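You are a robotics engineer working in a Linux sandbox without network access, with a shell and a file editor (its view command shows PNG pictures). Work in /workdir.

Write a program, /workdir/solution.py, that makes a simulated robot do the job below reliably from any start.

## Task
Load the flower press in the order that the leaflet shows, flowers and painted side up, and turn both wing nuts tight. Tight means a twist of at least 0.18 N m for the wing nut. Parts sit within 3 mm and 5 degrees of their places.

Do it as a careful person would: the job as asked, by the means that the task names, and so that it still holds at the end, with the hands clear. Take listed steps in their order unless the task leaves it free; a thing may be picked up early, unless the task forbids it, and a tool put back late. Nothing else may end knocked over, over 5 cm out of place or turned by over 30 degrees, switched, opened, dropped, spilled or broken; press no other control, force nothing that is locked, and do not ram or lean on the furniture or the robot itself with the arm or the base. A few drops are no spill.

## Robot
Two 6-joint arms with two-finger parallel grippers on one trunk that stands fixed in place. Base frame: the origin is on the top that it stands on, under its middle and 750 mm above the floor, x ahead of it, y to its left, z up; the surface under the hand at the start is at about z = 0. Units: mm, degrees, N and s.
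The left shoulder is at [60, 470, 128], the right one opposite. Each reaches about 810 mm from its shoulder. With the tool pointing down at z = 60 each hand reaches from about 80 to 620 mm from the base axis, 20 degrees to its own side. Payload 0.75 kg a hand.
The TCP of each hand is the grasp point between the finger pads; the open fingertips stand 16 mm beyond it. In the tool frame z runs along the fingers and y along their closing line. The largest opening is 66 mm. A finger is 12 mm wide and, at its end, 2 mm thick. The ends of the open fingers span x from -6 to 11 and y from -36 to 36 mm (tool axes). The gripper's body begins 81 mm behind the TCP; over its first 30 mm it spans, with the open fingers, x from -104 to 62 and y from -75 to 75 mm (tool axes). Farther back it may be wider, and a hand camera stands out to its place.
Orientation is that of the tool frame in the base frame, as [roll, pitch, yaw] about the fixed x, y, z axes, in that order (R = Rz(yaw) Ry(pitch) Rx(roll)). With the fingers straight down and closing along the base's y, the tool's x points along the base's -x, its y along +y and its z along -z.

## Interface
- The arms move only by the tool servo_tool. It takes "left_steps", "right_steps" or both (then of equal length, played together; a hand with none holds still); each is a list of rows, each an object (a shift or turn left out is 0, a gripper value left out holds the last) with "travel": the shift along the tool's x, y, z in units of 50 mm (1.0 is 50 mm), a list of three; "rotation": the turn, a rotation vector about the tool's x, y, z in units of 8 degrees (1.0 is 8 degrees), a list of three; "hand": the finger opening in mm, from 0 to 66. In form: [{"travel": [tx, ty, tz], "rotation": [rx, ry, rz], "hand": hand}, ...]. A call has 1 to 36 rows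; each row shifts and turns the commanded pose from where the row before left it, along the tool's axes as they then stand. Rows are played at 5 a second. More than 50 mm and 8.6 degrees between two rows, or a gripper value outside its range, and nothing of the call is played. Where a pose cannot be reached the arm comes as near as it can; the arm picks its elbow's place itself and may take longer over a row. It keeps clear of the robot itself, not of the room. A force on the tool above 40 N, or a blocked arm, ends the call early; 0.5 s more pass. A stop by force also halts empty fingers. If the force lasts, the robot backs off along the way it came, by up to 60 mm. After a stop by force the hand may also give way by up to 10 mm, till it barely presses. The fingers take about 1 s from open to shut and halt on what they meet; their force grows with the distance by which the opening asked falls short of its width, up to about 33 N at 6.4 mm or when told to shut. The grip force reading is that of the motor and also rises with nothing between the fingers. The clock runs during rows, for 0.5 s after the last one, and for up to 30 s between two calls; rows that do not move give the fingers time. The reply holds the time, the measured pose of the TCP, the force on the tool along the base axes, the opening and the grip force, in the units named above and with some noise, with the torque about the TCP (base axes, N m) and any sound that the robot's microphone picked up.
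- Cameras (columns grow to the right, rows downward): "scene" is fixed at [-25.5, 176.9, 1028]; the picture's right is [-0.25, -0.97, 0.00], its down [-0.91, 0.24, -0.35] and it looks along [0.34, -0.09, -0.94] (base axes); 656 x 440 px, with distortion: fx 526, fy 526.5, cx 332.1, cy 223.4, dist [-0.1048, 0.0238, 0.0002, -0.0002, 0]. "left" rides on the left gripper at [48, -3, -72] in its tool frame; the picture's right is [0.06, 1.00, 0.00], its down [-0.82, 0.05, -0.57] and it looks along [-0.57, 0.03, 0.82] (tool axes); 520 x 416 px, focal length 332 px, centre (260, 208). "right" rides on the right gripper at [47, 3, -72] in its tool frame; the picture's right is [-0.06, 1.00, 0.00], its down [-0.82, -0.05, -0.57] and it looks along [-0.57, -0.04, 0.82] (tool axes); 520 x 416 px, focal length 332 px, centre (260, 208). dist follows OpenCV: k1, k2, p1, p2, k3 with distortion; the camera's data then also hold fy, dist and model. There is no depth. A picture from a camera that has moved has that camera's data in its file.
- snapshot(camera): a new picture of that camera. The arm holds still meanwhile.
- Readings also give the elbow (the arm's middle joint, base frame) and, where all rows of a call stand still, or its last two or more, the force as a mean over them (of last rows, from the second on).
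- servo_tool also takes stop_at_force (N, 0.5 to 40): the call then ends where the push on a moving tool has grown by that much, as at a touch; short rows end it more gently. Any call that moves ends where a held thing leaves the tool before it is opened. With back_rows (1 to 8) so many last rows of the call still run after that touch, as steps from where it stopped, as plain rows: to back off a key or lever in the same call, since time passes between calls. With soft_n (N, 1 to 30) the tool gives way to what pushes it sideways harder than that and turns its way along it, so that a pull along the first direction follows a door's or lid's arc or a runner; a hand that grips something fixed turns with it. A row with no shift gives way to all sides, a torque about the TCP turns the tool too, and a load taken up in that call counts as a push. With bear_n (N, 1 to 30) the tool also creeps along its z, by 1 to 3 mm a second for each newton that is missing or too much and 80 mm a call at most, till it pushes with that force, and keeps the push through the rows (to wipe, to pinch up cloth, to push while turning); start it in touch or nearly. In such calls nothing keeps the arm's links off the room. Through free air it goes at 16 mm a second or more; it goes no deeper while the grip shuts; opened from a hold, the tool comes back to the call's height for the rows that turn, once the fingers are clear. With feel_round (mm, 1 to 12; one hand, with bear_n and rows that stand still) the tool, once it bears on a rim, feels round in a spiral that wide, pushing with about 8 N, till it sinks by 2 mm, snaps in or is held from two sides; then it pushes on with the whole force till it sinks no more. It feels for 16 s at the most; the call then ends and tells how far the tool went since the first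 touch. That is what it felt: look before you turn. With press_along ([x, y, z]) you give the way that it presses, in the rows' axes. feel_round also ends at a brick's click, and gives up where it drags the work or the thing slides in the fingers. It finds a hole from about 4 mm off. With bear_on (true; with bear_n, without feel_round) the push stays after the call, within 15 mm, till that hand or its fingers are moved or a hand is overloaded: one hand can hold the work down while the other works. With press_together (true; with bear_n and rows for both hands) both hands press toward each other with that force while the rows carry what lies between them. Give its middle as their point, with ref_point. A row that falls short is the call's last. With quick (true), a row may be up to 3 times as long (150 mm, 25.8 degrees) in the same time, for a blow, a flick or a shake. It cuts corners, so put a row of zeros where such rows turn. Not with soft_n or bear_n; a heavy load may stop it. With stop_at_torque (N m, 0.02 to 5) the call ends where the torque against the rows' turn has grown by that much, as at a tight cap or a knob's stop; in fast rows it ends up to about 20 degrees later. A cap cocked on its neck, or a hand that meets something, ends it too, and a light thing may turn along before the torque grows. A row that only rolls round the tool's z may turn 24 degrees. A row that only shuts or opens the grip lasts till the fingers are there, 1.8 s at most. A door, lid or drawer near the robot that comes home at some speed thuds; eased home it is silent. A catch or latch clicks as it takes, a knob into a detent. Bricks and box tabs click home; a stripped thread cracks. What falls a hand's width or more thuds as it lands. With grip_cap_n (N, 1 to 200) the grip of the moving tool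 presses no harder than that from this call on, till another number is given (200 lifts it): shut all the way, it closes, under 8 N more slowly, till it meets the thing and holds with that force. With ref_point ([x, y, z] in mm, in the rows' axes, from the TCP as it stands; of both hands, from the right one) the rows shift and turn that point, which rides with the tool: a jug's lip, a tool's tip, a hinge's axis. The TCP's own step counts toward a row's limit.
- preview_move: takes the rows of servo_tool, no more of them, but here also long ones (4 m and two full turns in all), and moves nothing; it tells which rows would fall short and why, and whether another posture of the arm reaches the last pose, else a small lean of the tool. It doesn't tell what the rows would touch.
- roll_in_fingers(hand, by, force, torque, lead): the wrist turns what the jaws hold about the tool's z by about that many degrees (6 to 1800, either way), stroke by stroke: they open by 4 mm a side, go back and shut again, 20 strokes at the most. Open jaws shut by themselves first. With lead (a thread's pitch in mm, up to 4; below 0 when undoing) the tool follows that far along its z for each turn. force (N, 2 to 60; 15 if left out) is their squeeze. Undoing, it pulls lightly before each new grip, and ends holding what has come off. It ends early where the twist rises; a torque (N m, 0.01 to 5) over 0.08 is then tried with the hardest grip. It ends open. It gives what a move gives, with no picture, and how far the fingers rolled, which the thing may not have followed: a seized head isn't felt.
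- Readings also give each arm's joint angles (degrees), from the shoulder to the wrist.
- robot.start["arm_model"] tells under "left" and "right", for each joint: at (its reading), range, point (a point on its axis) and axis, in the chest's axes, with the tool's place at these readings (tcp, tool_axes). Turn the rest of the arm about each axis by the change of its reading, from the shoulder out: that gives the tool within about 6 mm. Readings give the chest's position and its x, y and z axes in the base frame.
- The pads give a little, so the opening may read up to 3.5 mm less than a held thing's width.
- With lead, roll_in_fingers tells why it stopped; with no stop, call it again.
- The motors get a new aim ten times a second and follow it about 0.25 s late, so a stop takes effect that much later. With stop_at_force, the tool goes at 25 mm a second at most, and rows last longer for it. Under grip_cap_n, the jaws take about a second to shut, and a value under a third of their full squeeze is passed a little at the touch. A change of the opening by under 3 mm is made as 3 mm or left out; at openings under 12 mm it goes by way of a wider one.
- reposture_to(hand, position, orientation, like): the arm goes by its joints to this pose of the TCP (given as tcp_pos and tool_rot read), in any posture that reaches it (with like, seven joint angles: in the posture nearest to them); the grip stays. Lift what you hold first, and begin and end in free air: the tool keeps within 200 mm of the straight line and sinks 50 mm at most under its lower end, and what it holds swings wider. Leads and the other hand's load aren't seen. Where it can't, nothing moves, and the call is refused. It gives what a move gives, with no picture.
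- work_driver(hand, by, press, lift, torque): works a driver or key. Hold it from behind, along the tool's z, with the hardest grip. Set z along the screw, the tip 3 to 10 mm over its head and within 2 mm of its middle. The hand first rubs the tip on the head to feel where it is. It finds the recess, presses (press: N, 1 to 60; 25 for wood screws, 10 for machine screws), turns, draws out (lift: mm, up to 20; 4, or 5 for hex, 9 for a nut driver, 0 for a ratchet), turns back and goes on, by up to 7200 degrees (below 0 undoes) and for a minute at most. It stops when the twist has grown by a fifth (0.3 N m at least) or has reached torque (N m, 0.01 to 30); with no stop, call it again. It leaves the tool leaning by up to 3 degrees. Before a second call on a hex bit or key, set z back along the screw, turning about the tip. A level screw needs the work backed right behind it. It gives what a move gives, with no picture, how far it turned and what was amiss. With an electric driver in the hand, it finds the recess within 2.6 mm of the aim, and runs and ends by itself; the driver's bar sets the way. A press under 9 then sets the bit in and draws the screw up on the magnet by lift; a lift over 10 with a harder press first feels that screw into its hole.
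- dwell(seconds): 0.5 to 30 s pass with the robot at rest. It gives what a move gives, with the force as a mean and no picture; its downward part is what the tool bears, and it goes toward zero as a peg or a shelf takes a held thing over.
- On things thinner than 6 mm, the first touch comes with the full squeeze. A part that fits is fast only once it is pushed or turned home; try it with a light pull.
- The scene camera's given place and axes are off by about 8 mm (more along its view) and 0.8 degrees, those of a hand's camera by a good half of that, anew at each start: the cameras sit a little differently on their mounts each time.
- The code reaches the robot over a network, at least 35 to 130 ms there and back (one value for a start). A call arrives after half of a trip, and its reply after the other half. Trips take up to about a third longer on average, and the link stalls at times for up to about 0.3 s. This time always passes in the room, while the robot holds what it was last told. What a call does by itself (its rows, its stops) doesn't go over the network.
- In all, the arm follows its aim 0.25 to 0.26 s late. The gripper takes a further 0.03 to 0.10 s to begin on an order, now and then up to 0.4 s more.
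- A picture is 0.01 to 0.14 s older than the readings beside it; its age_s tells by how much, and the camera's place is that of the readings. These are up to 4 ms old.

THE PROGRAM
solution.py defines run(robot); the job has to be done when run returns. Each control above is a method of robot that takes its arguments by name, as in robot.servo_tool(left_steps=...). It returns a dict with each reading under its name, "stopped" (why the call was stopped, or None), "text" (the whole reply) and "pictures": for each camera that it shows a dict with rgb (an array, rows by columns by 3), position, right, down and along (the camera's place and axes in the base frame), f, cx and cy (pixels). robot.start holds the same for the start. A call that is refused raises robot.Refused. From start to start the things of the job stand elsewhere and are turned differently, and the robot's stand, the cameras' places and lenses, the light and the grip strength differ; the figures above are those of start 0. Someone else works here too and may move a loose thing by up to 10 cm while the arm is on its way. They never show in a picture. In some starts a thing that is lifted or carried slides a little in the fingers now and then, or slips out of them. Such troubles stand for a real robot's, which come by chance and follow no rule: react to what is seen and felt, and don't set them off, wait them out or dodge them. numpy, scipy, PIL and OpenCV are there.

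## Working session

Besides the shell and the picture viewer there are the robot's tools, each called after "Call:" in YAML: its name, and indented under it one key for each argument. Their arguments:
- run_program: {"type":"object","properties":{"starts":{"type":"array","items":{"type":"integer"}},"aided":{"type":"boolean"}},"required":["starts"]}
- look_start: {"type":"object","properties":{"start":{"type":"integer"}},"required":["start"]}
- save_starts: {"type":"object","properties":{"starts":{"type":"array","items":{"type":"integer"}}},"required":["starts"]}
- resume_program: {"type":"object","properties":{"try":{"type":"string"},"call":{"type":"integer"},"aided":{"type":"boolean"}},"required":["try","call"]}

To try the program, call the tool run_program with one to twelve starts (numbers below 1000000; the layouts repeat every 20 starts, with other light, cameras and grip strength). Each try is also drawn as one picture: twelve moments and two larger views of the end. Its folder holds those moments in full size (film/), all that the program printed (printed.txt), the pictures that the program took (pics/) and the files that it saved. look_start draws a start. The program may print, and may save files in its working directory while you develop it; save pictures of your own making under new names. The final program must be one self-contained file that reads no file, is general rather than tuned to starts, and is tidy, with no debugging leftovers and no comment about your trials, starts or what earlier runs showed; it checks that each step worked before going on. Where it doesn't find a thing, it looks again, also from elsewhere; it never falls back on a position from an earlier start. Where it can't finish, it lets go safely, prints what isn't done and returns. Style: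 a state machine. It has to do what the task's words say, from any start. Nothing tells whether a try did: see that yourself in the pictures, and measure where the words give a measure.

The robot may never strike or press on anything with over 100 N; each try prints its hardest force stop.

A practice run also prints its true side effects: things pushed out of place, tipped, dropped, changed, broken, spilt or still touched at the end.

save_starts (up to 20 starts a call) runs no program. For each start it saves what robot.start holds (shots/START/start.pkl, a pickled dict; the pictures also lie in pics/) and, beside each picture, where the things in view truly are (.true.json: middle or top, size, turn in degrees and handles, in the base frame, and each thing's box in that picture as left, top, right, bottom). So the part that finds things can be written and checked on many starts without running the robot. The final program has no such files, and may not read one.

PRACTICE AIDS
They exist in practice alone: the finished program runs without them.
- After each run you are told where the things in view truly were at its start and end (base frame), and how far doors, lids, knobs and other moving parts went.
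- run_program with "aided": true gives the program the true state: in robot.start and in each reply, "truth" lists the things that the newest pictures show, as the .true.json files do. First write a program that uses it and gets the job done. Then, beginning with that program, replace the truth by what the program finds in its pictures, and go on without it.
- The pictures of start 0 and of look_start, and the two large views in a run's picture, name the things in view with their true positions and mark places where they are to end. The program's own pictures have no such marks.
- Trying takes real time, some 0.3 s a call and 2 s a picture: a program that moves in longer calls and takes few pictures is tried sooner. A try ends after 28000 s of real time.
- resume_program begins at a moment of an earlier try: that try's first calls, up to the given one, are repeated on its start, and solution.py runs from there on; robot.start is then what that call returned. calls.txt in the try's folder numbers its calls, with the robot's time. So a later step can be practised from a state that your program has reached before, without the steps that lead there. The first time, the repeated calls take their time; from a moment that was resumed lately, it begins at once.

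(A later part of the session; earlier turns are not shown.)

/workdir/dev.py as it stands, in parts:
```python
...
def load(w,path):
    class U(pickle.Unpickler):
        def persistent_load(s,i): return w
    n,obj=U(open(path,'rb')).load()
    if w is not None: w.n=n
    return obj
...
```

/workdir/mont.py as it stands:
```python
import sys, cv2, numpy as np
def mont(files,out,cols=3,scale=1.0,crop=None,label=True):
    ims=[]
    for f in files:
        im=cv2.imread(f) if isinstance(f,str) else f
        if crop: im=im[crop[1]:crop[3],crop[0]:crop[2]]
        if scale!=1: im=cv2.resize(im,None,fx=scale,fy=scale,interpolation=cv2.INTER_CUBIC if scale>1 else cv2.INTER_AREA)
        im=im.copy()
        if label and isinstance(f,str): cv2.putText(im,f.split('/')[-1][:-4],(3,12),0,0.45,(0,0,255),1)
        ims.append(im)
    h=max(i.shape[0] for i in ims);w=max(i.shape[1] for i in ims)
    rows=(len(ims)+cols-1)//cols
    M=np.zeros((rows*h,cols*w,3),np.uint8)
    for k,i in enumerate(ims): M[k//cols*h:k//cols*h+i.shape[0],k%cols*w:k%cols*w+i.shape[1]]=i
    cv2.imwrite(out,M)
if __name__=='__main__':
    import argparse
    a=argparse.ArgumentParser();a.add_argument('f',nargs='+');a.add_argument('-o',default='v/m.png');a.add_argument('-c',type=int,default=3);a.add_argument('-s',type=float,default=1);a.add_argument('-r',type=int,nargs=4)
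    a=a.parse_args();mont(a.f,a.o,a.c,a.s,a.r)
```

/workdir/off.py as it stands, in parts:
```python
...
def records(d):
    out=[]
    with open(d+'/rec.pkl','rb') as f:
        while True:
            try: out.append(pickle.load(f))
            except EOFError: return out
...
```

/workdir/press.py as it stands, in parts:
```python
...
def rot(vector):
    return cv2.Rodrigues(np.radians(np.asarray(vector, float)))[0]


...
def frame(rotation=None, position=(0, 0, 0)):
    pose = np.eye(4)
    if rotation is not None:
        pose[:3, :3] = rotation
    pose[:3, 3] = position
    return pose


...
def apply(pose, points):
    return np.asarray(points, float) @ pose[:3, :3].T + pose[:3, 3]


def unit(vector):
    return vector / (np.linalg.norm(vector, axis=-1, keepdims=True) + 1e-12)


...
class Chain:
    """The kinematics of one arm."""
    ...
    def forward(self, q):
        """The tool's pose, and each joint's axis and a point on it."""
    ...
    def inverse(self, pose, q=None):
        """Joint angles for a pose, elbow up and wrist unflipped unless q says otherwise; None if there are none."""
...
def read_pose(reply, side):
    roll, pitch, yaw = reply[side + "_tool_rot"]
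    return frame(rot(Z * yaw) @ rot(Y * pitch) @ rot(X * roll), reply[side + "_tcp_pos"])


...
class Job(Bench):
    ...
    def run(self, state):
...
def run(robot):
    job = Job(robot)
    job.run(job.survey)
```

```bash
cd /workdir; cat > t47.py <<'E'
import sys,pickle,glob,os
from off import *
def samples(d,s):
    st=pickle.load(open(d+'/start.pkl','rb')); ch=Chain(st,s); aim=None; out=[]
    for i,(n,k,r) in enumerate(records(d),1):
        if isinstance(r,str) or n=='snapshot': continue
        rows=k.get(s+'_steps') if n=='servo_tool' else None
        read=read_pose(r,s)
        if r['stopped']: aim=None
        if rows and aim is not None:
            aims=[aim]
            for x in rows: aims.append(aims[-1]@frame(rot(np.array(x.get('rotation',[0,0,0]))*8),np.array(x.get('travel',[0,0,0]))*50))
            aim=aims[-1]; q=ch.inverse(read,np.array(r[s+'_joint angles'])[Chain.MOVING]); qs=[q]
            for a in aims[::-1]:
                z=ch.inverse(a,qs[-1]); qs.append(z if z is not None else qs[-1])
            qs=np.array(qs[1:][::-1]); run=np.zeros(6)
            for j in range(6):
                for v in np.diff(qs[:,j])[::-1]:
                    if run[j]*v<0 and abs(v)>0.02: break
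                    run[j]+=v
            pose,ax,pts=ch.forward(q)
            way=unit((pts[4]-pts[1])*[1,1,0]); com=apply(pose,[-10,0,-100])
            lev=[(p-pts[1])@way for p in (pts[2],pts[4],com)]
            wr=[np.cross(com-pts[j],-Z)@ax[j] for j in (3,4,5)]
            if read[2,3]>60 and np.linalg.norm(r[s+'_wrist_force'])<19:
                out.append(dict(i=i,e=qs[-1]-q,run=run,lev=np.array(lev),wr=np.array(wr),rows=len(rows),q=q,F=r[s+'_wrist_force'],T=r[s+'_wrist_torque'],ax=ax,pts=pts,pose=pose,w=r[s+'_gripper_width']))
        if n=='reposture_to' and k['hand']==s:
            aim=frame(rot(Z*k['orientation'][2])@rot(Y*k['orientation'][1])@rot(X*k['orientation'][0]),k['position'])
    return out
if __name__=='__main__':
    data={}
    for d in sorted(glob.glob('runs/04[1-4]*')+glob.glob('runs/033*')):
        for s in('left','right'):
            o=samples(d,s)
            if len(o)>35: data[d[5:]+s[0]]=o
    pickle.dump(data,open('sag.pkl','wb'))
    for k,o in data.items():
        line=f'{k:14s}'
        for j in (1,2):
            oo=[x for x in o if abs(x['run'][j])>2.5]
            sg=np.array([np.sign(x['run'][j]) for x in oo]); e=np.array([x['e'][j] for x in oo])
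            L=np.array([x['lev'][1]-(x['lev'][0] if j==2 else 0) for x in oo])/400
            A=np.c_[np.ones(len(e)),L-1,sg,sg*(L-1)]; p=np.linalg.lstsq(A,e,rcond=None)[0]
            line+=f' | n={len(e):3d} {p} sd={np.std(A@p-e):.2f}'
        print(line)
E
python3 t47.py
```

```text
033_start15r   | n= 40 [-0.79 -0.99  0.66  0.24] sd=0.22 | n= 45 [-0.92 -1.17  0.53  0.56] sd=0.40
041_start19l   | n= 44 [-0.97 -0.38  0.52  1.27] sd=0.26 | n= 47 [-1.55 -2.64  0.91  1.45] sd=0.45
041_start19r   | n= 61 [-0.84 -1.51  0.63 -0.  ] sd=0.42 | n= 63 [0.44 2.41 0.54 0.84] sd=0.69
042_start15r   | n= 26 [-0.77 -1.29  0.65  0.72] sd=0.16 | n= 28 [ 0.2   2.67  0.15 -1.07] sd=0.34
042_start19l   | n= 15 [-0.43 -2.23  1.1  -1.04] sd=0.30 | n= 19 [  1.66   7.32  -2.98 -13.13] sd=0.51
043_start21l   | n= 19 [-0.85 -1.02  0.7   0.61] sd=0.23 | n= 23 [-0.13  1.13 -0.23 -2.51] sd=0.36
043_start21r   | n= 78 [-0.85 -1.56  0.6   1.21] sd=0.30 | n= 57 [2.12 7.29 1.1  2.78] sd=0.59
043_start27l   | n= 42 [-0.81 -0.8   0.7   0.82] sd=0.29 | n= 44 [-0.86 -1.2  -1.49 -7.51] sd=0.48
043_start27r   | n= 61 [-0.74 -1.16  0.69  0.89] sd=0.28 | n= 65 [0.88 5.47 2.07 5.98] sd=0.47
044_start28l   | n=115 [-0.46  0.13  0.53  1.6 ] sd=0.54 | n=114 [ -7.27 -20.81   1.61   3.71] sd=1.08
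044_start28r   | n=106 [-1.02 -1.38  0.65  0.13] sd=0.41 | n=105 [-2.23 -7.69  3.25 11.25] sd=0.80
044_start29l   | n= 69 [-0.86 -1.25  0.64  0.49] sd=0.41 | n= 69 [ -3.81 -13.42   2.82   9.25] sd=0.73
044_start29r   | n= 52 [-0.74 -0.84  0.62  0.65] sd=0.36 | n= 54 [ 2.    9.83 -1.13 -6.3 ] sd=0.56
044_start30l   | n= 56 [-0.59 -0.49  0.55  0.81] sd=0.35 | n= 76 [ -6.11 -18.97   2.93   9.62] sd=0.66
044_start30r   | n= 89 [-1.01 -0.97  0.68  0.23] sd=0.45 | n= 85 [ -4.   -16.58   2.97  10.74] sd=0.92
```

```bash
cd /workdir; ls; wc -l src/*.py
```

```text
__pycache__
build.sh
cal0.pkl
cal1.py
cal2.py
cal3.pkl
cal3.py
cal6.pkl
calb0.pkl
calb3.pkl
calb6.pkl
col.py
dev.py
e1.py
e2.py
ex2.py
exp1.py
fing.py
fing2.py
hk.py
lib.py
mont.py
nx.py
off.py
old
pics
pm.py
press.py
ringviews.pkl
runs
sag.pkl
shots
small0.pkl
small1.pkl
small10.pkl
small11.pkl
small12.pkl
small15.pkl
small16.pkl
small9.pkl
solution.py
src
start0
sub.py
t1.py
t10.py
t11.py
t12.py
t13.py
t14.py
t15.py
t16.py
t17.py
t18.py
t19.py
t2.py
t20.py
t21.py
t22.py
t23.py
t24.py
t3.py
t30.py
t31.py
t32.py
t33.py
t34.py
t35.py
t4.py
t40.py
t41.py
t42.py
t43.py
t44.py
t45.py
t46.py
t47.py
t5.py
t6.py
t7.py
t8.py
t9.py
v
vis0.py
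   224 src/a_head.py
   589 src/b_view.py
   343 src/c_arm.py
   108 src/d_hand.py
   160 src/e_job.py
   154 src/f_plates.py
   214 src/g_nuts.py
   197 src/h_states.py
  1989 total
```

```bash
cd /workdir; cat src/a_head.py src/c_arm.py
```

```text
"""Loads the flower press in the leaflet's order and tightens both wing nuts.

Lengths are in mm, angles in degrees. A pose is a 4 x 4 matrix. "Read" poses are those the motors
report; "true" poses include the joint and camera errors, which each arm measures with its own camera.
"""
import collections
import itertools

import cv2
import numpy as np
from scipy.optimize import linear_sum_assignment

# Parts
PLATE_LENGTH, PLATE_WIDTH, HOLE_X, HOLE_R = 170.0, 52.0, 68.0, 3.4
THICKNESS = {"card": 4.0, "lavender": 4.0, "fern": 4.0, "daisy": 4.0, "board": 10.0, "spacer": 13.0, "washer": 2.0,
             "nut": 16.5}
RING_RADIUS = {"spacer": 10.0, "washer": 10.8}
RING_BEVEL = {"spacer": 0.75, "washer": 0.3}
BASE_LENGTH, BASE_WIDTH, BASE_TOP, BASE_SIDE = 209.0, 83.3, 14.2, 10.5
BOLT_R, BOLT_TOP = 3.0, 80.0
# A wing nut's frame lies midway between its wing tips, with y along the wings.
HUB_R, HUB_TOP, HUB_MIDDLE, WING_HALF, NUT_MIDDLE, NUT_SPAN, PITCH = 6.8, -7.2, -11.8, 1.6, -6.5, 36.8, 1.0
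WING = np.array([(6, -14.9), (9.4, -13.9), (17.4, -4.2), (18.4, 0.3), (16.1, 4), (11.9, 4.1), (8.1, -0.4), (5.3, -6.7)])
RAIL_TOP, TRAY_FLOOR, TRAY_RIM = 14.0, 5.0, 12.0

# Hand, in the tool frame. The finger's outline is given from its inner face at the tip.
FINGER = np.array([[13.8, 12.4, -10.0], [8.2, 1.8, 16.1], [8.2, 0.2, 16.1], [-1.5, 0.1, 15.9], [-15.8, 4.0, -25.0]])
TIP_X, TIP_Z, PAD_X, OPEN = 3.3, 16.0, 2.5, 66.0
TRAVEL_Z = 125.0
HAND_BOXES = [((-120, -26, -137), (-40, 26, -92)), ((-25, -78, -97), (25, 78, -71)), ((20, -15, -92), (62, 15, -69)),
              ((-30, -58, -72), (30, 58, -30)), ((-45, -45, -265), (45, 45, -97))]
HAND_POINTS = np.array([point for low, high in HAND_BOXES for point in itertools.product(*np.linspace(low, high, 3).T)])

# The leaflet is a standing tent card. Its frame lies in the middle of its front foot, with x toward its back.
LEAFLET_WIDTH, LEAFLET_HEIGHT, LEAFLET_LEAN = 420.0, 265.0, 28.0

# Both hands reach both bolts from straight above only while the base lies along x at this place.
WORK_X, BASE_GYRATION = 270.0, 105.0

# A nut is run down in full strokes for this many degrees, then in steps till the wrist reads this twist (N m).
# The reading includes the wrist's friction, so it is set well above the 0.18 N m asked for.
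FREE_RUN, TIGHT = 1600.0, 0.42
# Where the wing tips lie along the tool's z in a turning grip: there they catch in the fingers' hollows.
NUT_DEPTH = -8.0

# Joint friction: the middle and the half width of the band of commands in which a joint stays put.
BAND_MIDDLE = np.array([0.0, -0.35, 0.15, 0.1, -0.1, 0.0])
BAND = np.array([0.4, 0.7, -0.8, 0.35, 0.5, 0.4])
SHOULDER = np.eye(6)[1]

X, Y, Z = np.eye(3)
UPSIDE_DOWN = np.diag([-1.0, 1.0, -1.0])


class Trouble(Exception):
    """A step did not work out."""


# ---------------------------------------------------------------- geometry

def rot(vector):
    return cv2.Rodrigues(np.radians(np.asarray(vector, float)))[0]


def rotvec(matrix):
    return np.degrees(cv2.Rodrigues(np.ascontiguousarray(matrix[:3, :3]))[0].ravel())


def frame(rotation=None, position=(0, 0, 0)):
    pose = np.eye(4)
    if rotation is not None:
        pose[:3, :3] = rotation
    pose[:3, 3] = position
    return pose


def shift(x=0.0, y=0.0, z=0.0):
    return frame(None, (x, y, z))


def turn(axis, angle):
    return frame(rot(np.asarray(axis, float) * angle))


def flat(x, y, z, yaw):
    return frame(rot(Z * yaw), (x, y, z))


def twist(six):
    return frame(rot(six[3:]), six[:3])


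def untwist(pose):
    return np.r_[pose[:3, 3], rotvec(pose)]


def inv(pose):
    return frame(pose[:3, :3].T, -pose[:3, :3].T @ pose[:3, 3])


def apply(pose, points):
    return np.asarray(points, float) @ pose[:3, :3].T + pose[:3, 3]


def unit(vector):
    return vector / (np.linalg.norm(vector, axis=-1, keepdims=True) + 1e-12)


def heading(pose):
    return np.degrees(np.arctan2(pose[1, 0], pose[0, 0]))


def tilt(pose):
    return np.degrees(np.arccos(np.clip(pose[2, 2], -1, 1)))


def wrap(angle, period=360.0):
    return (angle + period / 2) % period - period / 2


def levelled(pose, z, near):
    """A pose laid level at height z, and turned by half a turn if that brings its heading closer to near."""
    return flat(*pose[:2, 3], z, near + wrap(heading(pose) - near, 180))


def apart(a, b):
    """Level distance between two poses."""
    return np.linalg.norm(a[:2, 3] - b[:2, 3])


def pointing_down(position, yaw, pitch=0.0):
    """A tool pose whose camera faces along the heading yaw; pitch turns its gaze toward the vertical."""
    return frame(rot(Z * yaw) @ rot(Y * pitch) @ UPSIDE_DOWN, position)


def astride(point, across, down, depth):
    """The tool pose that closes along across, points as near to down as it can, and has a point at this depth."""
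    down = unit(down - across * (across @ down))
    return frame(np.c_[np.cross(across, down), across, down], point) @ shift(-PAD_X, 0, -depth)


def above_floor(pose, opening, floor):
    """A tool pose drawn back along the fingers, if need be, till their tips clear this height."""
    tips = apply(pose, [(x, y, TIP_Z) for x in FINGER[2:4, 0] for y in (opening / 2, -opening / 2)])
    return pose @ shift(z=max(0.0, floor - tips[:, 2].min()) / pose[2, 2])


def gauss_newton(residuals, x, rounds, step=0.01):
    """Minimises the sum of squares of what residuals(x) gives; returns x and the normal matrix."""
    for _ in range(rounds):
        r = residuals(x)
        jac = np.stack([(residuals(x + e * step) - r) / step for e in np.eye(len(x))], 1)
        normal = jac.T @ jac + 1e-9 * np.eye(len(x))
        x = x - np.linalg.solve(normal, jac.T @ r)
    return x, normal


class Chain:
    """The kinematics of one arm."""

    MOVING = [0, 1, 3, 4, 5, 6]

    def __init__(self, start, side):
        model = start["arm_model"][side]
        chest = frame(np.array(start["chest axes"]).T, start["chest position"])
        self.home = np.array(model["at"])[self.MOVING]
        self.limits = np.array(model["range"])[self.MOVING]
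        self.points = apply(chest, np.array(model["point"])[self.MOVING])
        self.axes = unit(np.array(model["axis"])[self.MOVING] @ chest[:3, :3].T)
        self.tool = read_pose(start, side)
        self.shoulder = self.points[1]

    def forward(self, q):
        """The tool's pose, and each joint's axis and a point on it."""
        pose, axes, points = np.eye(4), [], []
        for axis, point, angle in zip(self.axes, self.points, q - self.home):
            axes.append(pose[:3, :3] @ axis)
            points.append(pose[:3, :3] @ point + pose[:3, 3])
            rotation = rot(axis * angle)
            pose = pose @ frame(rotation, point - rotation @ point)
        return pose @ self.tool, np.array(axes), np.array(points)

    def pose(self, q):
        return self.forward(q)[0]

    def jacobian(self, q):
        pose, axes, points = self.forward(q)
        return pose, np.vstack([np.radians(np.cross(axes, pose[:3, 3] - points)).T, axes.T])

    def inverse(self, pose, q=None):
        """Joint angles for a pose, elbow up and wrist unflipped unless q says otherwise; None if there are none."""
        seeded = q is not None
        if not seeded:
            q = self.home * [1, 1, 1, 0, 1, 1]
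            way, was = pose[:2, 3] - self.shoulder[:2], self.tool[:2, 3] - self.shoulder[:2]
            q[0] += self.axes[0, 2] * wrap(np.degrees(np.arctan2(way[1], way[0]) - np.arctan2(was[1], was[0])))
            rest = self.pose(q)[:3, :3].T @ pose[:3, :3]
            spin = np.degrees(np.arctan2(rest[1, 0] - rest[0, 1], rest[0, 0] + rest[1, 1]))
            q[5] += spin * np.sign(self.axes[5] @ self.tool[:3, 2])
        for _ in range(40):
            now, jac = self.jacobian(q)
            error = np.r_[pose[:3, 3] - now[:3, 3], rotvec(pose[:3, :3] @ now[:3, :3].T)]
            if np.abs(error).max() < 2e-3:
                return q if seeded else np.r_[q[:5], wrap(q[5])]
            change = np.linalg.solve(jac.T @ jac + 1e-6 * np.eye(6), jac.T @ error)
            q = q + change * min(1.0, 20 / np.abs(change).max())
        return None

    def margin(self, q):
        """Degrees left to the nearest joint limit, stretched elbow or straight wrist."""
        if q is None:
            return -1e3
        return min((q - self.limits[:, 0]).min(), (self.limits[:, 1] - q).min(), q[2] - 12, q[4] - 12)


def read_pose(reply, side):
    roll, pitch, yaw = reply[side + "_tool_rot"]
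    return frame(rot(Z * yaw) @ rot(Y * pitch) @ rot(X * roll), reply[side + "_tcp_pos"])


def camera_pose(picture):
    u, _, vt = np.linalg.svd(np.array([picture["right"], picture["down"], picture["along"]], float).T)
    return frame(u @ vt, picture["position"])


# ---------------------------------------------------------------- arms

class Link:
    """The robot, and its latest readings."""

    def __init__(self, robot):
        self.robot, self.reply, self.leaflet = robot, robot.start, None

    def servo(self, **arguments):
        self.reply = self.robot.servo_tool(**arguments)
        return self.reply["stopped"]

    def clear(self, points, margin):
        """Whether all these points keep this far from the leaflet."""
        if self.leaflet is None:
            return True
        x, y, z = np.atleast_2d(apply(inv(self.leaflet), points)).T
        behind = x > z * np.tan(np.radians(LEAFLET_LEAN)) - margin
        return not (behind & (abs(y) < LEAFLET_WIDTH / 2 + margin) & (z < LEAFLET_HEIGHT + margin)).any()

    def picture(self, side):
        return self.robot.snapshot(camera=side)["pictures"][side]


class Arm:
    """One arm with its camera. It takes true poses and keeps track of the pose last commanded."""

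    # The errors: six joint offsets, the sag of shoulder and elbow, the camera's shift and turn on its mount.
    ERROR_SPREAD = np.array([0.7, 1.0, 1.0, 3.0, 3.0, 3.0, 0.5, 0.5, 4.0, 4.0, 8.0, 0.4, 0.4, 0.4])

    def __init__(self, link, side):
        start = link.robot.start
        self.link, self.side, self.sign = link, side, 1 if side == "left" else -1
        self.chain, self.other = Chain(start, side), None
        self.aim, self.adrift = self.chain.tool.copy(), False
        self.q = self.chain.home.copy()
        self.nominal_mount = inv(self.chain.tool) @ camera_pose(start["pictures"][side])
        self.errors, self.doubt = np.zeros(14), 15.0
        self.white = np.ones(3, np.float32)
        self.finger_fit, self.sightings, self.sags = None, [], [(1.0, -0.35)]

    # Where the arm is

    @property
    def mount(self):
        return self.nominal_mount @ twist(self.errors[8:])

    def levers(self, q):
        """How much farther out than usual the wrist stands from the shoulder and from the elbow."""
        points = self.chain.forward(q)[2]
        return np.linalg.norm(points[4, :2] - points[[1, 2], :2], axis=1) / 330 - 1

    def joint_errors(self, q):
        return self.errors[:6] + np.r_[0, self.errors[6:8] * self.levers(q), 0, 0, 0]

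    def stretch(self, q):
        return max(0.0, self.levers(q)[0] / 0.58)

    def lead(self, q, way):
        """How far its command leads the shoulder on the way down (1), on the way up (-1) or at rest (0)."""
        stretches, sags = np.array(self.sags).T
        return way * BAND[1] + self.stretch(q) * (stretches @ sags / (stretches @ stretches) + 0.15 * way)

    def true_pose(self, q):
        return self.chain.pose(q + self.joint_errors(q))

    def solve(self, pose, near=None):
        """The joint readings at which the tool truly has this pose; None if out of reach."""
        q = self.chain.inverse(pose, near)
        return None if q is None else q - self.joint_errors(q - self.errors[:6])

    def reaches(self, pose, margin=3.0):
        return self.link.clear(apply(pose, HAND_POINTS), 12) and self.chain.margin(self.solve(pose)) > margin

    @property
    def pose(self):
        return self.true_pose(self.q)

    @property
    def opening(self):
        return self.link.reply[self.side + "_gripper_width"]

    def outward(self, position):
        """The heading from the shoulder to a place: the wrist's roll is at its middle there."""
        way = np.asarray(position)[:2] - self.chain.shoulder[:2]
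        return np.degrees(np.arctan2(way[1], way[0]))

    @property
    def command(self):
        """The joint readings last commanded."""
        return self.chain.inverse(self.aim, self.q) - BAND_MIDDLE

    # Moving

    def rows(self, poses, step, swing):
        rows = []
        for pose in poses:
            way, about = pose[:3, 3] - self.aim[:3, 3], rotvec(inv(self.aim) @ pose)
            count = int(max(1, np.ceil(np.linalg.norm(way) / step), np.ceil(np.linalg.norm(about) / swing)))
            for _ in range(count):
                travel = self.aim[:3, :3].T @ way / count
                rows.append({"travel": (travel / 50).tolist(), "rotation": (about / count / 8).tolist()})
                self.aim = self.aim @ frame(rot(about / count), travel)
        return rows

    def play(self, rows, **options):
        """Plays rows; returns why they were stopped, or None."""
        stopped = None
        while rows and not stopped:
            stopped = self.link.servo(**{self.side + "_steps": rows[:36]}, **options)
            rows = rows[36:]
        for arm in (self, self.other):
            read = read_pose(self.link.reply, arm.side)
            arm.q = arm.chain.inverse(read, np.array(self.link.reply[arm.side + "_joint angles"])[Chain.MOVING])
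            if stopped:
                arm.aim, arm.adrift = read, True
        if stopped:
            self.aim = self.chain.pose(self.q + BAND_MIDDLE)
        return stopped

    def follow(self, joints, step=48.0, swing=8.4, rest=0, hand=None, **options):
        """Commands these joint readings in turn, each allowing for the middle of the friction band."""
        rows = self.rows([self.chain.pose(q + BAND_MIDDLE) for q in joints], step, swing) + [{} for _ in range(rest)]
        if hand is not None:
            rows[0]["hand"] = hand
        return self.play(rows, **options)

    def line(self, start, pose, step):
        """Joint readings along a straight line from the readings start to a true pose."""
        goal = self.solve(pose)
        if self.chain.margin(goal) < 0:
            raise Trouble(f"the {self.side} hand cannot reach {np.round(pose[:3, 3])}")
        a, b = self.chain.pose(start), self.chain.pose(goal)
        count = int(max(1, np.ceil(np.linalg.norm(b[:3, 3] - a[:3, 3]) / step), np.ceil(np.abs(goal - start).max() / 9),
                        np.ceil(np.linalg.norm(rotvec(inv(a) @ b)) / 7.5)))
        path = []
        for t in np.arange(1, count + 1) / count:
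            between = start + t * (goal - start)
            q = self.chain.inverse(frame(self.chain.pose(between)[:3, :3], a[:3, 3] + t * (b - a)[:3, 3]), between)
            path.append(between if self.chain.margin(q) < 0 else q)
        return path

    def path(self, poses, step):
        path = [self.q]
        for pose in poses:
            path += self.line(path[-1], pose, step)
        return path[1:]

    def move(self, *poses, step=35.0, **options):
        """Moves straight through these poses, and learns from it how far the outstretched arm sags."""
        path = [self.q] + self.path(poses, step)
        stopped, swing = self.follow(path[1:], **options), (path[-1] - path[-2])[1]
        if abs(swing) > 1.6 and not self.adrift:
            self.sags.append((self.stretch(self.q), (path[-1] - self.q - np.sign(swing) * BAND)[1]))
        return stopped

    def raised(self, pose, height):
        """A pose lifted to this height, and drawn toward the shoulder as far as the reach requires."""
        pose = shift(z=height - pose[2, 3]) @ pose
        inward = unit((self.chain.shoulder - pose[:3, 3]) * [1, 1, 0])
        return next((shift(*inward * way) @ pose for way in range(0, 120, 8)
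                     if self.reaches(shift(*inward * way) @ pose)), pose)

    def travel(self, pose, height=TRAVEL_Z, **options):
        """Goes to a pose by way of a height that clears the bolts, and round the leaflet."""
        ways = [self.raised(end, height) for end in (self.pose, pose) if end[2, 3] < height - 15]
        if not all(self.link.clear(apply(self.true_pose(q), HAND_POINTS), 10) for q in self.path(ways + [pose], 35)):
            start, end = (self.raised(end, max(height, end[2, 3])) for end in (self.pose, pose))
            ways = [start, *(shift(min(0, 410 - way[0, 3])) @ way for way in (start, end)), end]
        if self.move(*ways, pose, **options):
            raise Trouble(f"the {self.side} arm was stopped on its way")
        if self.adrift and pose[2, 3] > 95:
            self.anchor()

    @staticmethod
    def shaking(q, count=12):
        """A dying quiver of all joints, which leaves each near the middle of its friction band."""
        return [q + size * BAND for size in np.linspace(3.2, 1.0, count) * (-1) ** np.arange(count)] + [q]

    def hover(self, pose, within, lever=0.0, rounds=4):
        """Shakes the arm to rest at a pose in free air; returns the joint command that holds it there.

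        It goes on till the miss, in the tool's axes, is small against within (x, y, z); a degree of yaw counts
        as lever millimetres. The first round aims a little high.
        """
        path = self.line(self.q, pose, 20.0)
        goal = self.solve(pose)
        bias = SHOULDER * (self.lead(goal, 0) - 0.15 - 0.15 * self.stretch(goal))
        for count in range(1, rounds + 1):
            command = goal + bias
            if self.follow(path + self.shaking(command), rest=1):
                raise Trouble(f"the {self.side} arm was stopped while lining up")
            miss = untwist(inv(pose) @ self.pose)
            if np.linalg.norm(miss[:3] / within) + lever * abs(miss[5]) / within[1] < 1:
                break
            path, bias = [], bias + (goal - self.q) / count
        return command

    def down(self, q):
        """The turn of the shoulder alone that lowers the tool by a millimetre; the other joints stay put in it."""
        return -SHOULDER / self.chain.jacobian(q)[1][2, 1]

    def sink(self, command, way, quiver=0.0, rows=12):
        """Lowers the tool by the shoulder from where this command holds it; returns the new command.

        A quiver of the other joints lets a held part find its way sideways.
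        """
        end = command + SHOULDER * (self.q + self.lead(self.q, 1) - command) + way * self.down(self.q)
        path = [command + t * (end - command) + quiver * (t > 0.3) * (-1) ** i * BAND * (1 - SHOULDER)
                for i, t in enumerate(np.arange(1, rows + 1) / rows)]
        self.follow(path + [end])
        return end

    def rise(self, command, way):
        """Lifts the tool by the shoulder alone; returns the new command."""
        end = command + SHOULDER * (self.q + self.lead(self.q, -1) - command) - way * self.down(self.q)
        self.follow([command + t * (end - command) for t in (0.25, 0.5, 0.75, 1.0)], rest=1)
        return end

    def ease(self, command):
        """Takes the drive off the shoulder, so that the tool neither creeps on nor presses."""
        self.follow([command + SHOULDER * (self.q + self.lead(self.q, 0) - command)])

    def over(self, pose, height):
        """The pose from which the tool sinks by this height into the given one."""
        goal = self.solve(pose)
        if goal is None:
            raise Trouble(f"the {self.side} hand cannot reach {np.round(pose[:3, 3])}")
        return self.true_pose(goal - height * self.down(goal))

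    def touch_down(self, pose, rise, within):
        """Lines up this far above a pose and lowers the tool into it, or onto what is in the way."""
        command = self.hover(self.over(pose, rise), within)
        for more in (0.0, 2.0, 4.0):
            left = (self.pose - pose)[2, 3]
            if left > 0.7 and (not more or self.link.reply[self.side + "_wrist_force"][2] < 13):
                command = self.sink(command, min(left + more, 7 if more else rise + 6), rows=2 + int(left / 4))
        self.ease(command)

    def anchor(self):
        """Makes the commanded pose known again after a call that was stopped."""
        read = self.chain.pose(self.q)
        angles = [np.arctan2(read[2, 1], read[2, 2]), -np.arcsin(read[2, 0]), np.arctan2(read[1, 0], read[0, 0])]
        try:
            self.link.reply = self.link.robot.reposture_to(
                hand=self.side, position=read[:3, 3].tolist(), orientation=np.degrees(angles).tolist(),
                like=self.link.reply[self.side + "_joint angles"])
            self.aim, self.adrift = read, False
        except self.link.robot.Refused:
            pass

    def roll(self, angle, step=22.5):
        """Rows that turn the tool about its own axis; a positive angle does a nut up."""
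        count = int(np.ceil(abs(angle) / step))
        self.aim = self.aim @ turn(Z, angle)
        return [{"rotation": [0, 0, angle / count / 8]} for _ in range(count)]

    def grip(self, opening, force=200):
        self.play([{"hand": float(opening)}, {}, {}], grip_cap_n=force)
        return self.opening

    # Seeing

    def look(self):
        return View(self, self.link.picture(self.side), self.opening)

    def gaze(self, spot, yaw, distance, pitch=25.0, lead=0.2):
        """The tool pose from which the camera sees a spot, lead (radians) above the picture's middle."""
        pose = pointing_down((0, 0, 0), yaw, pitch)
        return shift(*(np.asarray(spot) - apply(pose @ self.mount, unit(Z - lead * Y) * distance))) @ pose

    def measure_fingers(self, view):
        """Finds the camera's place on its mount, and its white, from open fingers over the bare table."""
        grey = cv2.GaussianBlur(view.raw.max(2).astype(np.float32), (0, 0), 1.0)
        light = np.percentile(grey, 75)
        view.free = np.ones_like(view.free)
        view.lab = np.dstack([np.minimum(grey / light, 0.7) * 60, 0 * grey, 0 * grey]).astype(np.float32)
        outline, best = finger_outline(view.opening), (-np.inf, None)
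        grid = np.arange(-13, 13.1, 0.7)
        offsets = np.array([(x, y, 0) for x in grid for y in grid])
        for depth in range(-26, 27, 2):
            pose = shift(z=depth) @ inv(self.nominal_mount)
            points, _, across = view.trace(outline, pose)
            tried = view.project(apply(pose, points) + offsets[:, None])
            rise = view.sample(view.lab, tried + 3 * across) - view.sample(view.lab, tried - 3 * across)
            score = rise[..., 0].sum(1)
            best = max(best, (score.max(), shift(*offsets[score.argmax()]) @ pose), key=lambda entry: entry[0])
        fit = view.fit(outline, best[1], [9, 9, 9, 0.4, 0.4, 0.4])
        if not fit.good(0.7):
            return False
        self.finger_fit = fit
        self.errors[8:] = untwist(inv(self.nominal_mount) @ inv(fit.pose))
        pixels = view.raw[view.free_of_fingers() & (grey > 0.75 * light)].astype(np.float32) + 1
        ratios = pixels / pixels[:, 1:2]
        plain = (abs(np.log(ratios[:, 0])) < 0.13) & (abs(np.log(ratios[:, 2])) < 0.14)
        unclipped = plain & (pixels.max(1) < 254)
        self.white = np.median(ratios[unclipped if unclipped.sum() > 3000 else plain], 0)
        return True

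    def note(self, view, name, z, fit):
        """Keeps a sighting of a thing that lies level at height z, for calibrate()."""
        slack = np.linalg.inv(fit.firmness + 1e-4 * np.eye(6)) + np.diag([0.15] * 3 + [0.05] * 3) ** 2
        self.sightings.append((view.q, name, z, fit.seen, np.linalg.cholesky(np.linalg.inv(slack)).T))

    def calibrate(self):
        """Fits the arm's errors to all sightings; returns the things' poses and the typical misfit."""
        places = {}
        for q, name, z, seen, _ in self.sightings:
            pose = self.true_pose(q) @ self.mount @ seen
            places.setdefault(name, flat(*pose[:2, 3], z, heading(pose)))
        names = list(places)
        finger_weight = np.linalg.cholesky(np.linalg.inv(
            np.linalg.inv(self.finger_fit.firmness + 1e-4 * np.eye(6)) + np.diag([0.4] * 3 + [0.3] * 3) ** 2)).T

        def placed(x):
            return {name: places[name] @ flat(*x[14 + 3 * i:16 + 3 * i], 0, x[16 + 3 * i]) for i, name in enumerate(names)}

        def misfits(x):
            self.errors, poses, cameras, out = x[:14], placed(x), {}, []
            mount = self.mount
            for q, name, _, seen, weight in self.sightings:
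                if id(q) not in cameras:
                    cameras[id(q)] = self.true_pose(q) @ mount
                error = untwist(inv(cameras[id(q)] @ seen) @ poses[name])
                if abs(error[5]) > 90 or np.abs(error[3:]).max() > 90:
                    error = untwist(inv(cameras[id(q)] @ seen) @ poses[name] @ turn(Z, 180))
                out.append(weight @ error)
            return np.array(out)

        def residuals(x):
            body = (misfits(x) * trust[:, None]).ravel()
            fingers = finger_weight @ untwist(inv(self.finger_fit.pose) @ inv(self.mount))
            return np.r_[body, fingers, (x[:14] - usual) / self.ERROR_SPREAD, x[14:] / 100]

        usual = np.r_[self.errors[0], np.zeros(13)]
        x, trust = np.r_[self.errors, np.zeros(3 * len(names))], np.ones(len(self.sightings))
        for _ in range(5):
            x, _ = gauss_newton(residuals, x, 1)
            sizes = np.linalg.norm(misfits(x), axis=1)
            trust = 1 / np.sqrt(1 + (sizes / max(4.0, 1.5 * np.median(sizes))) ** 2)
        return placed(x), np.median(sizes)
```

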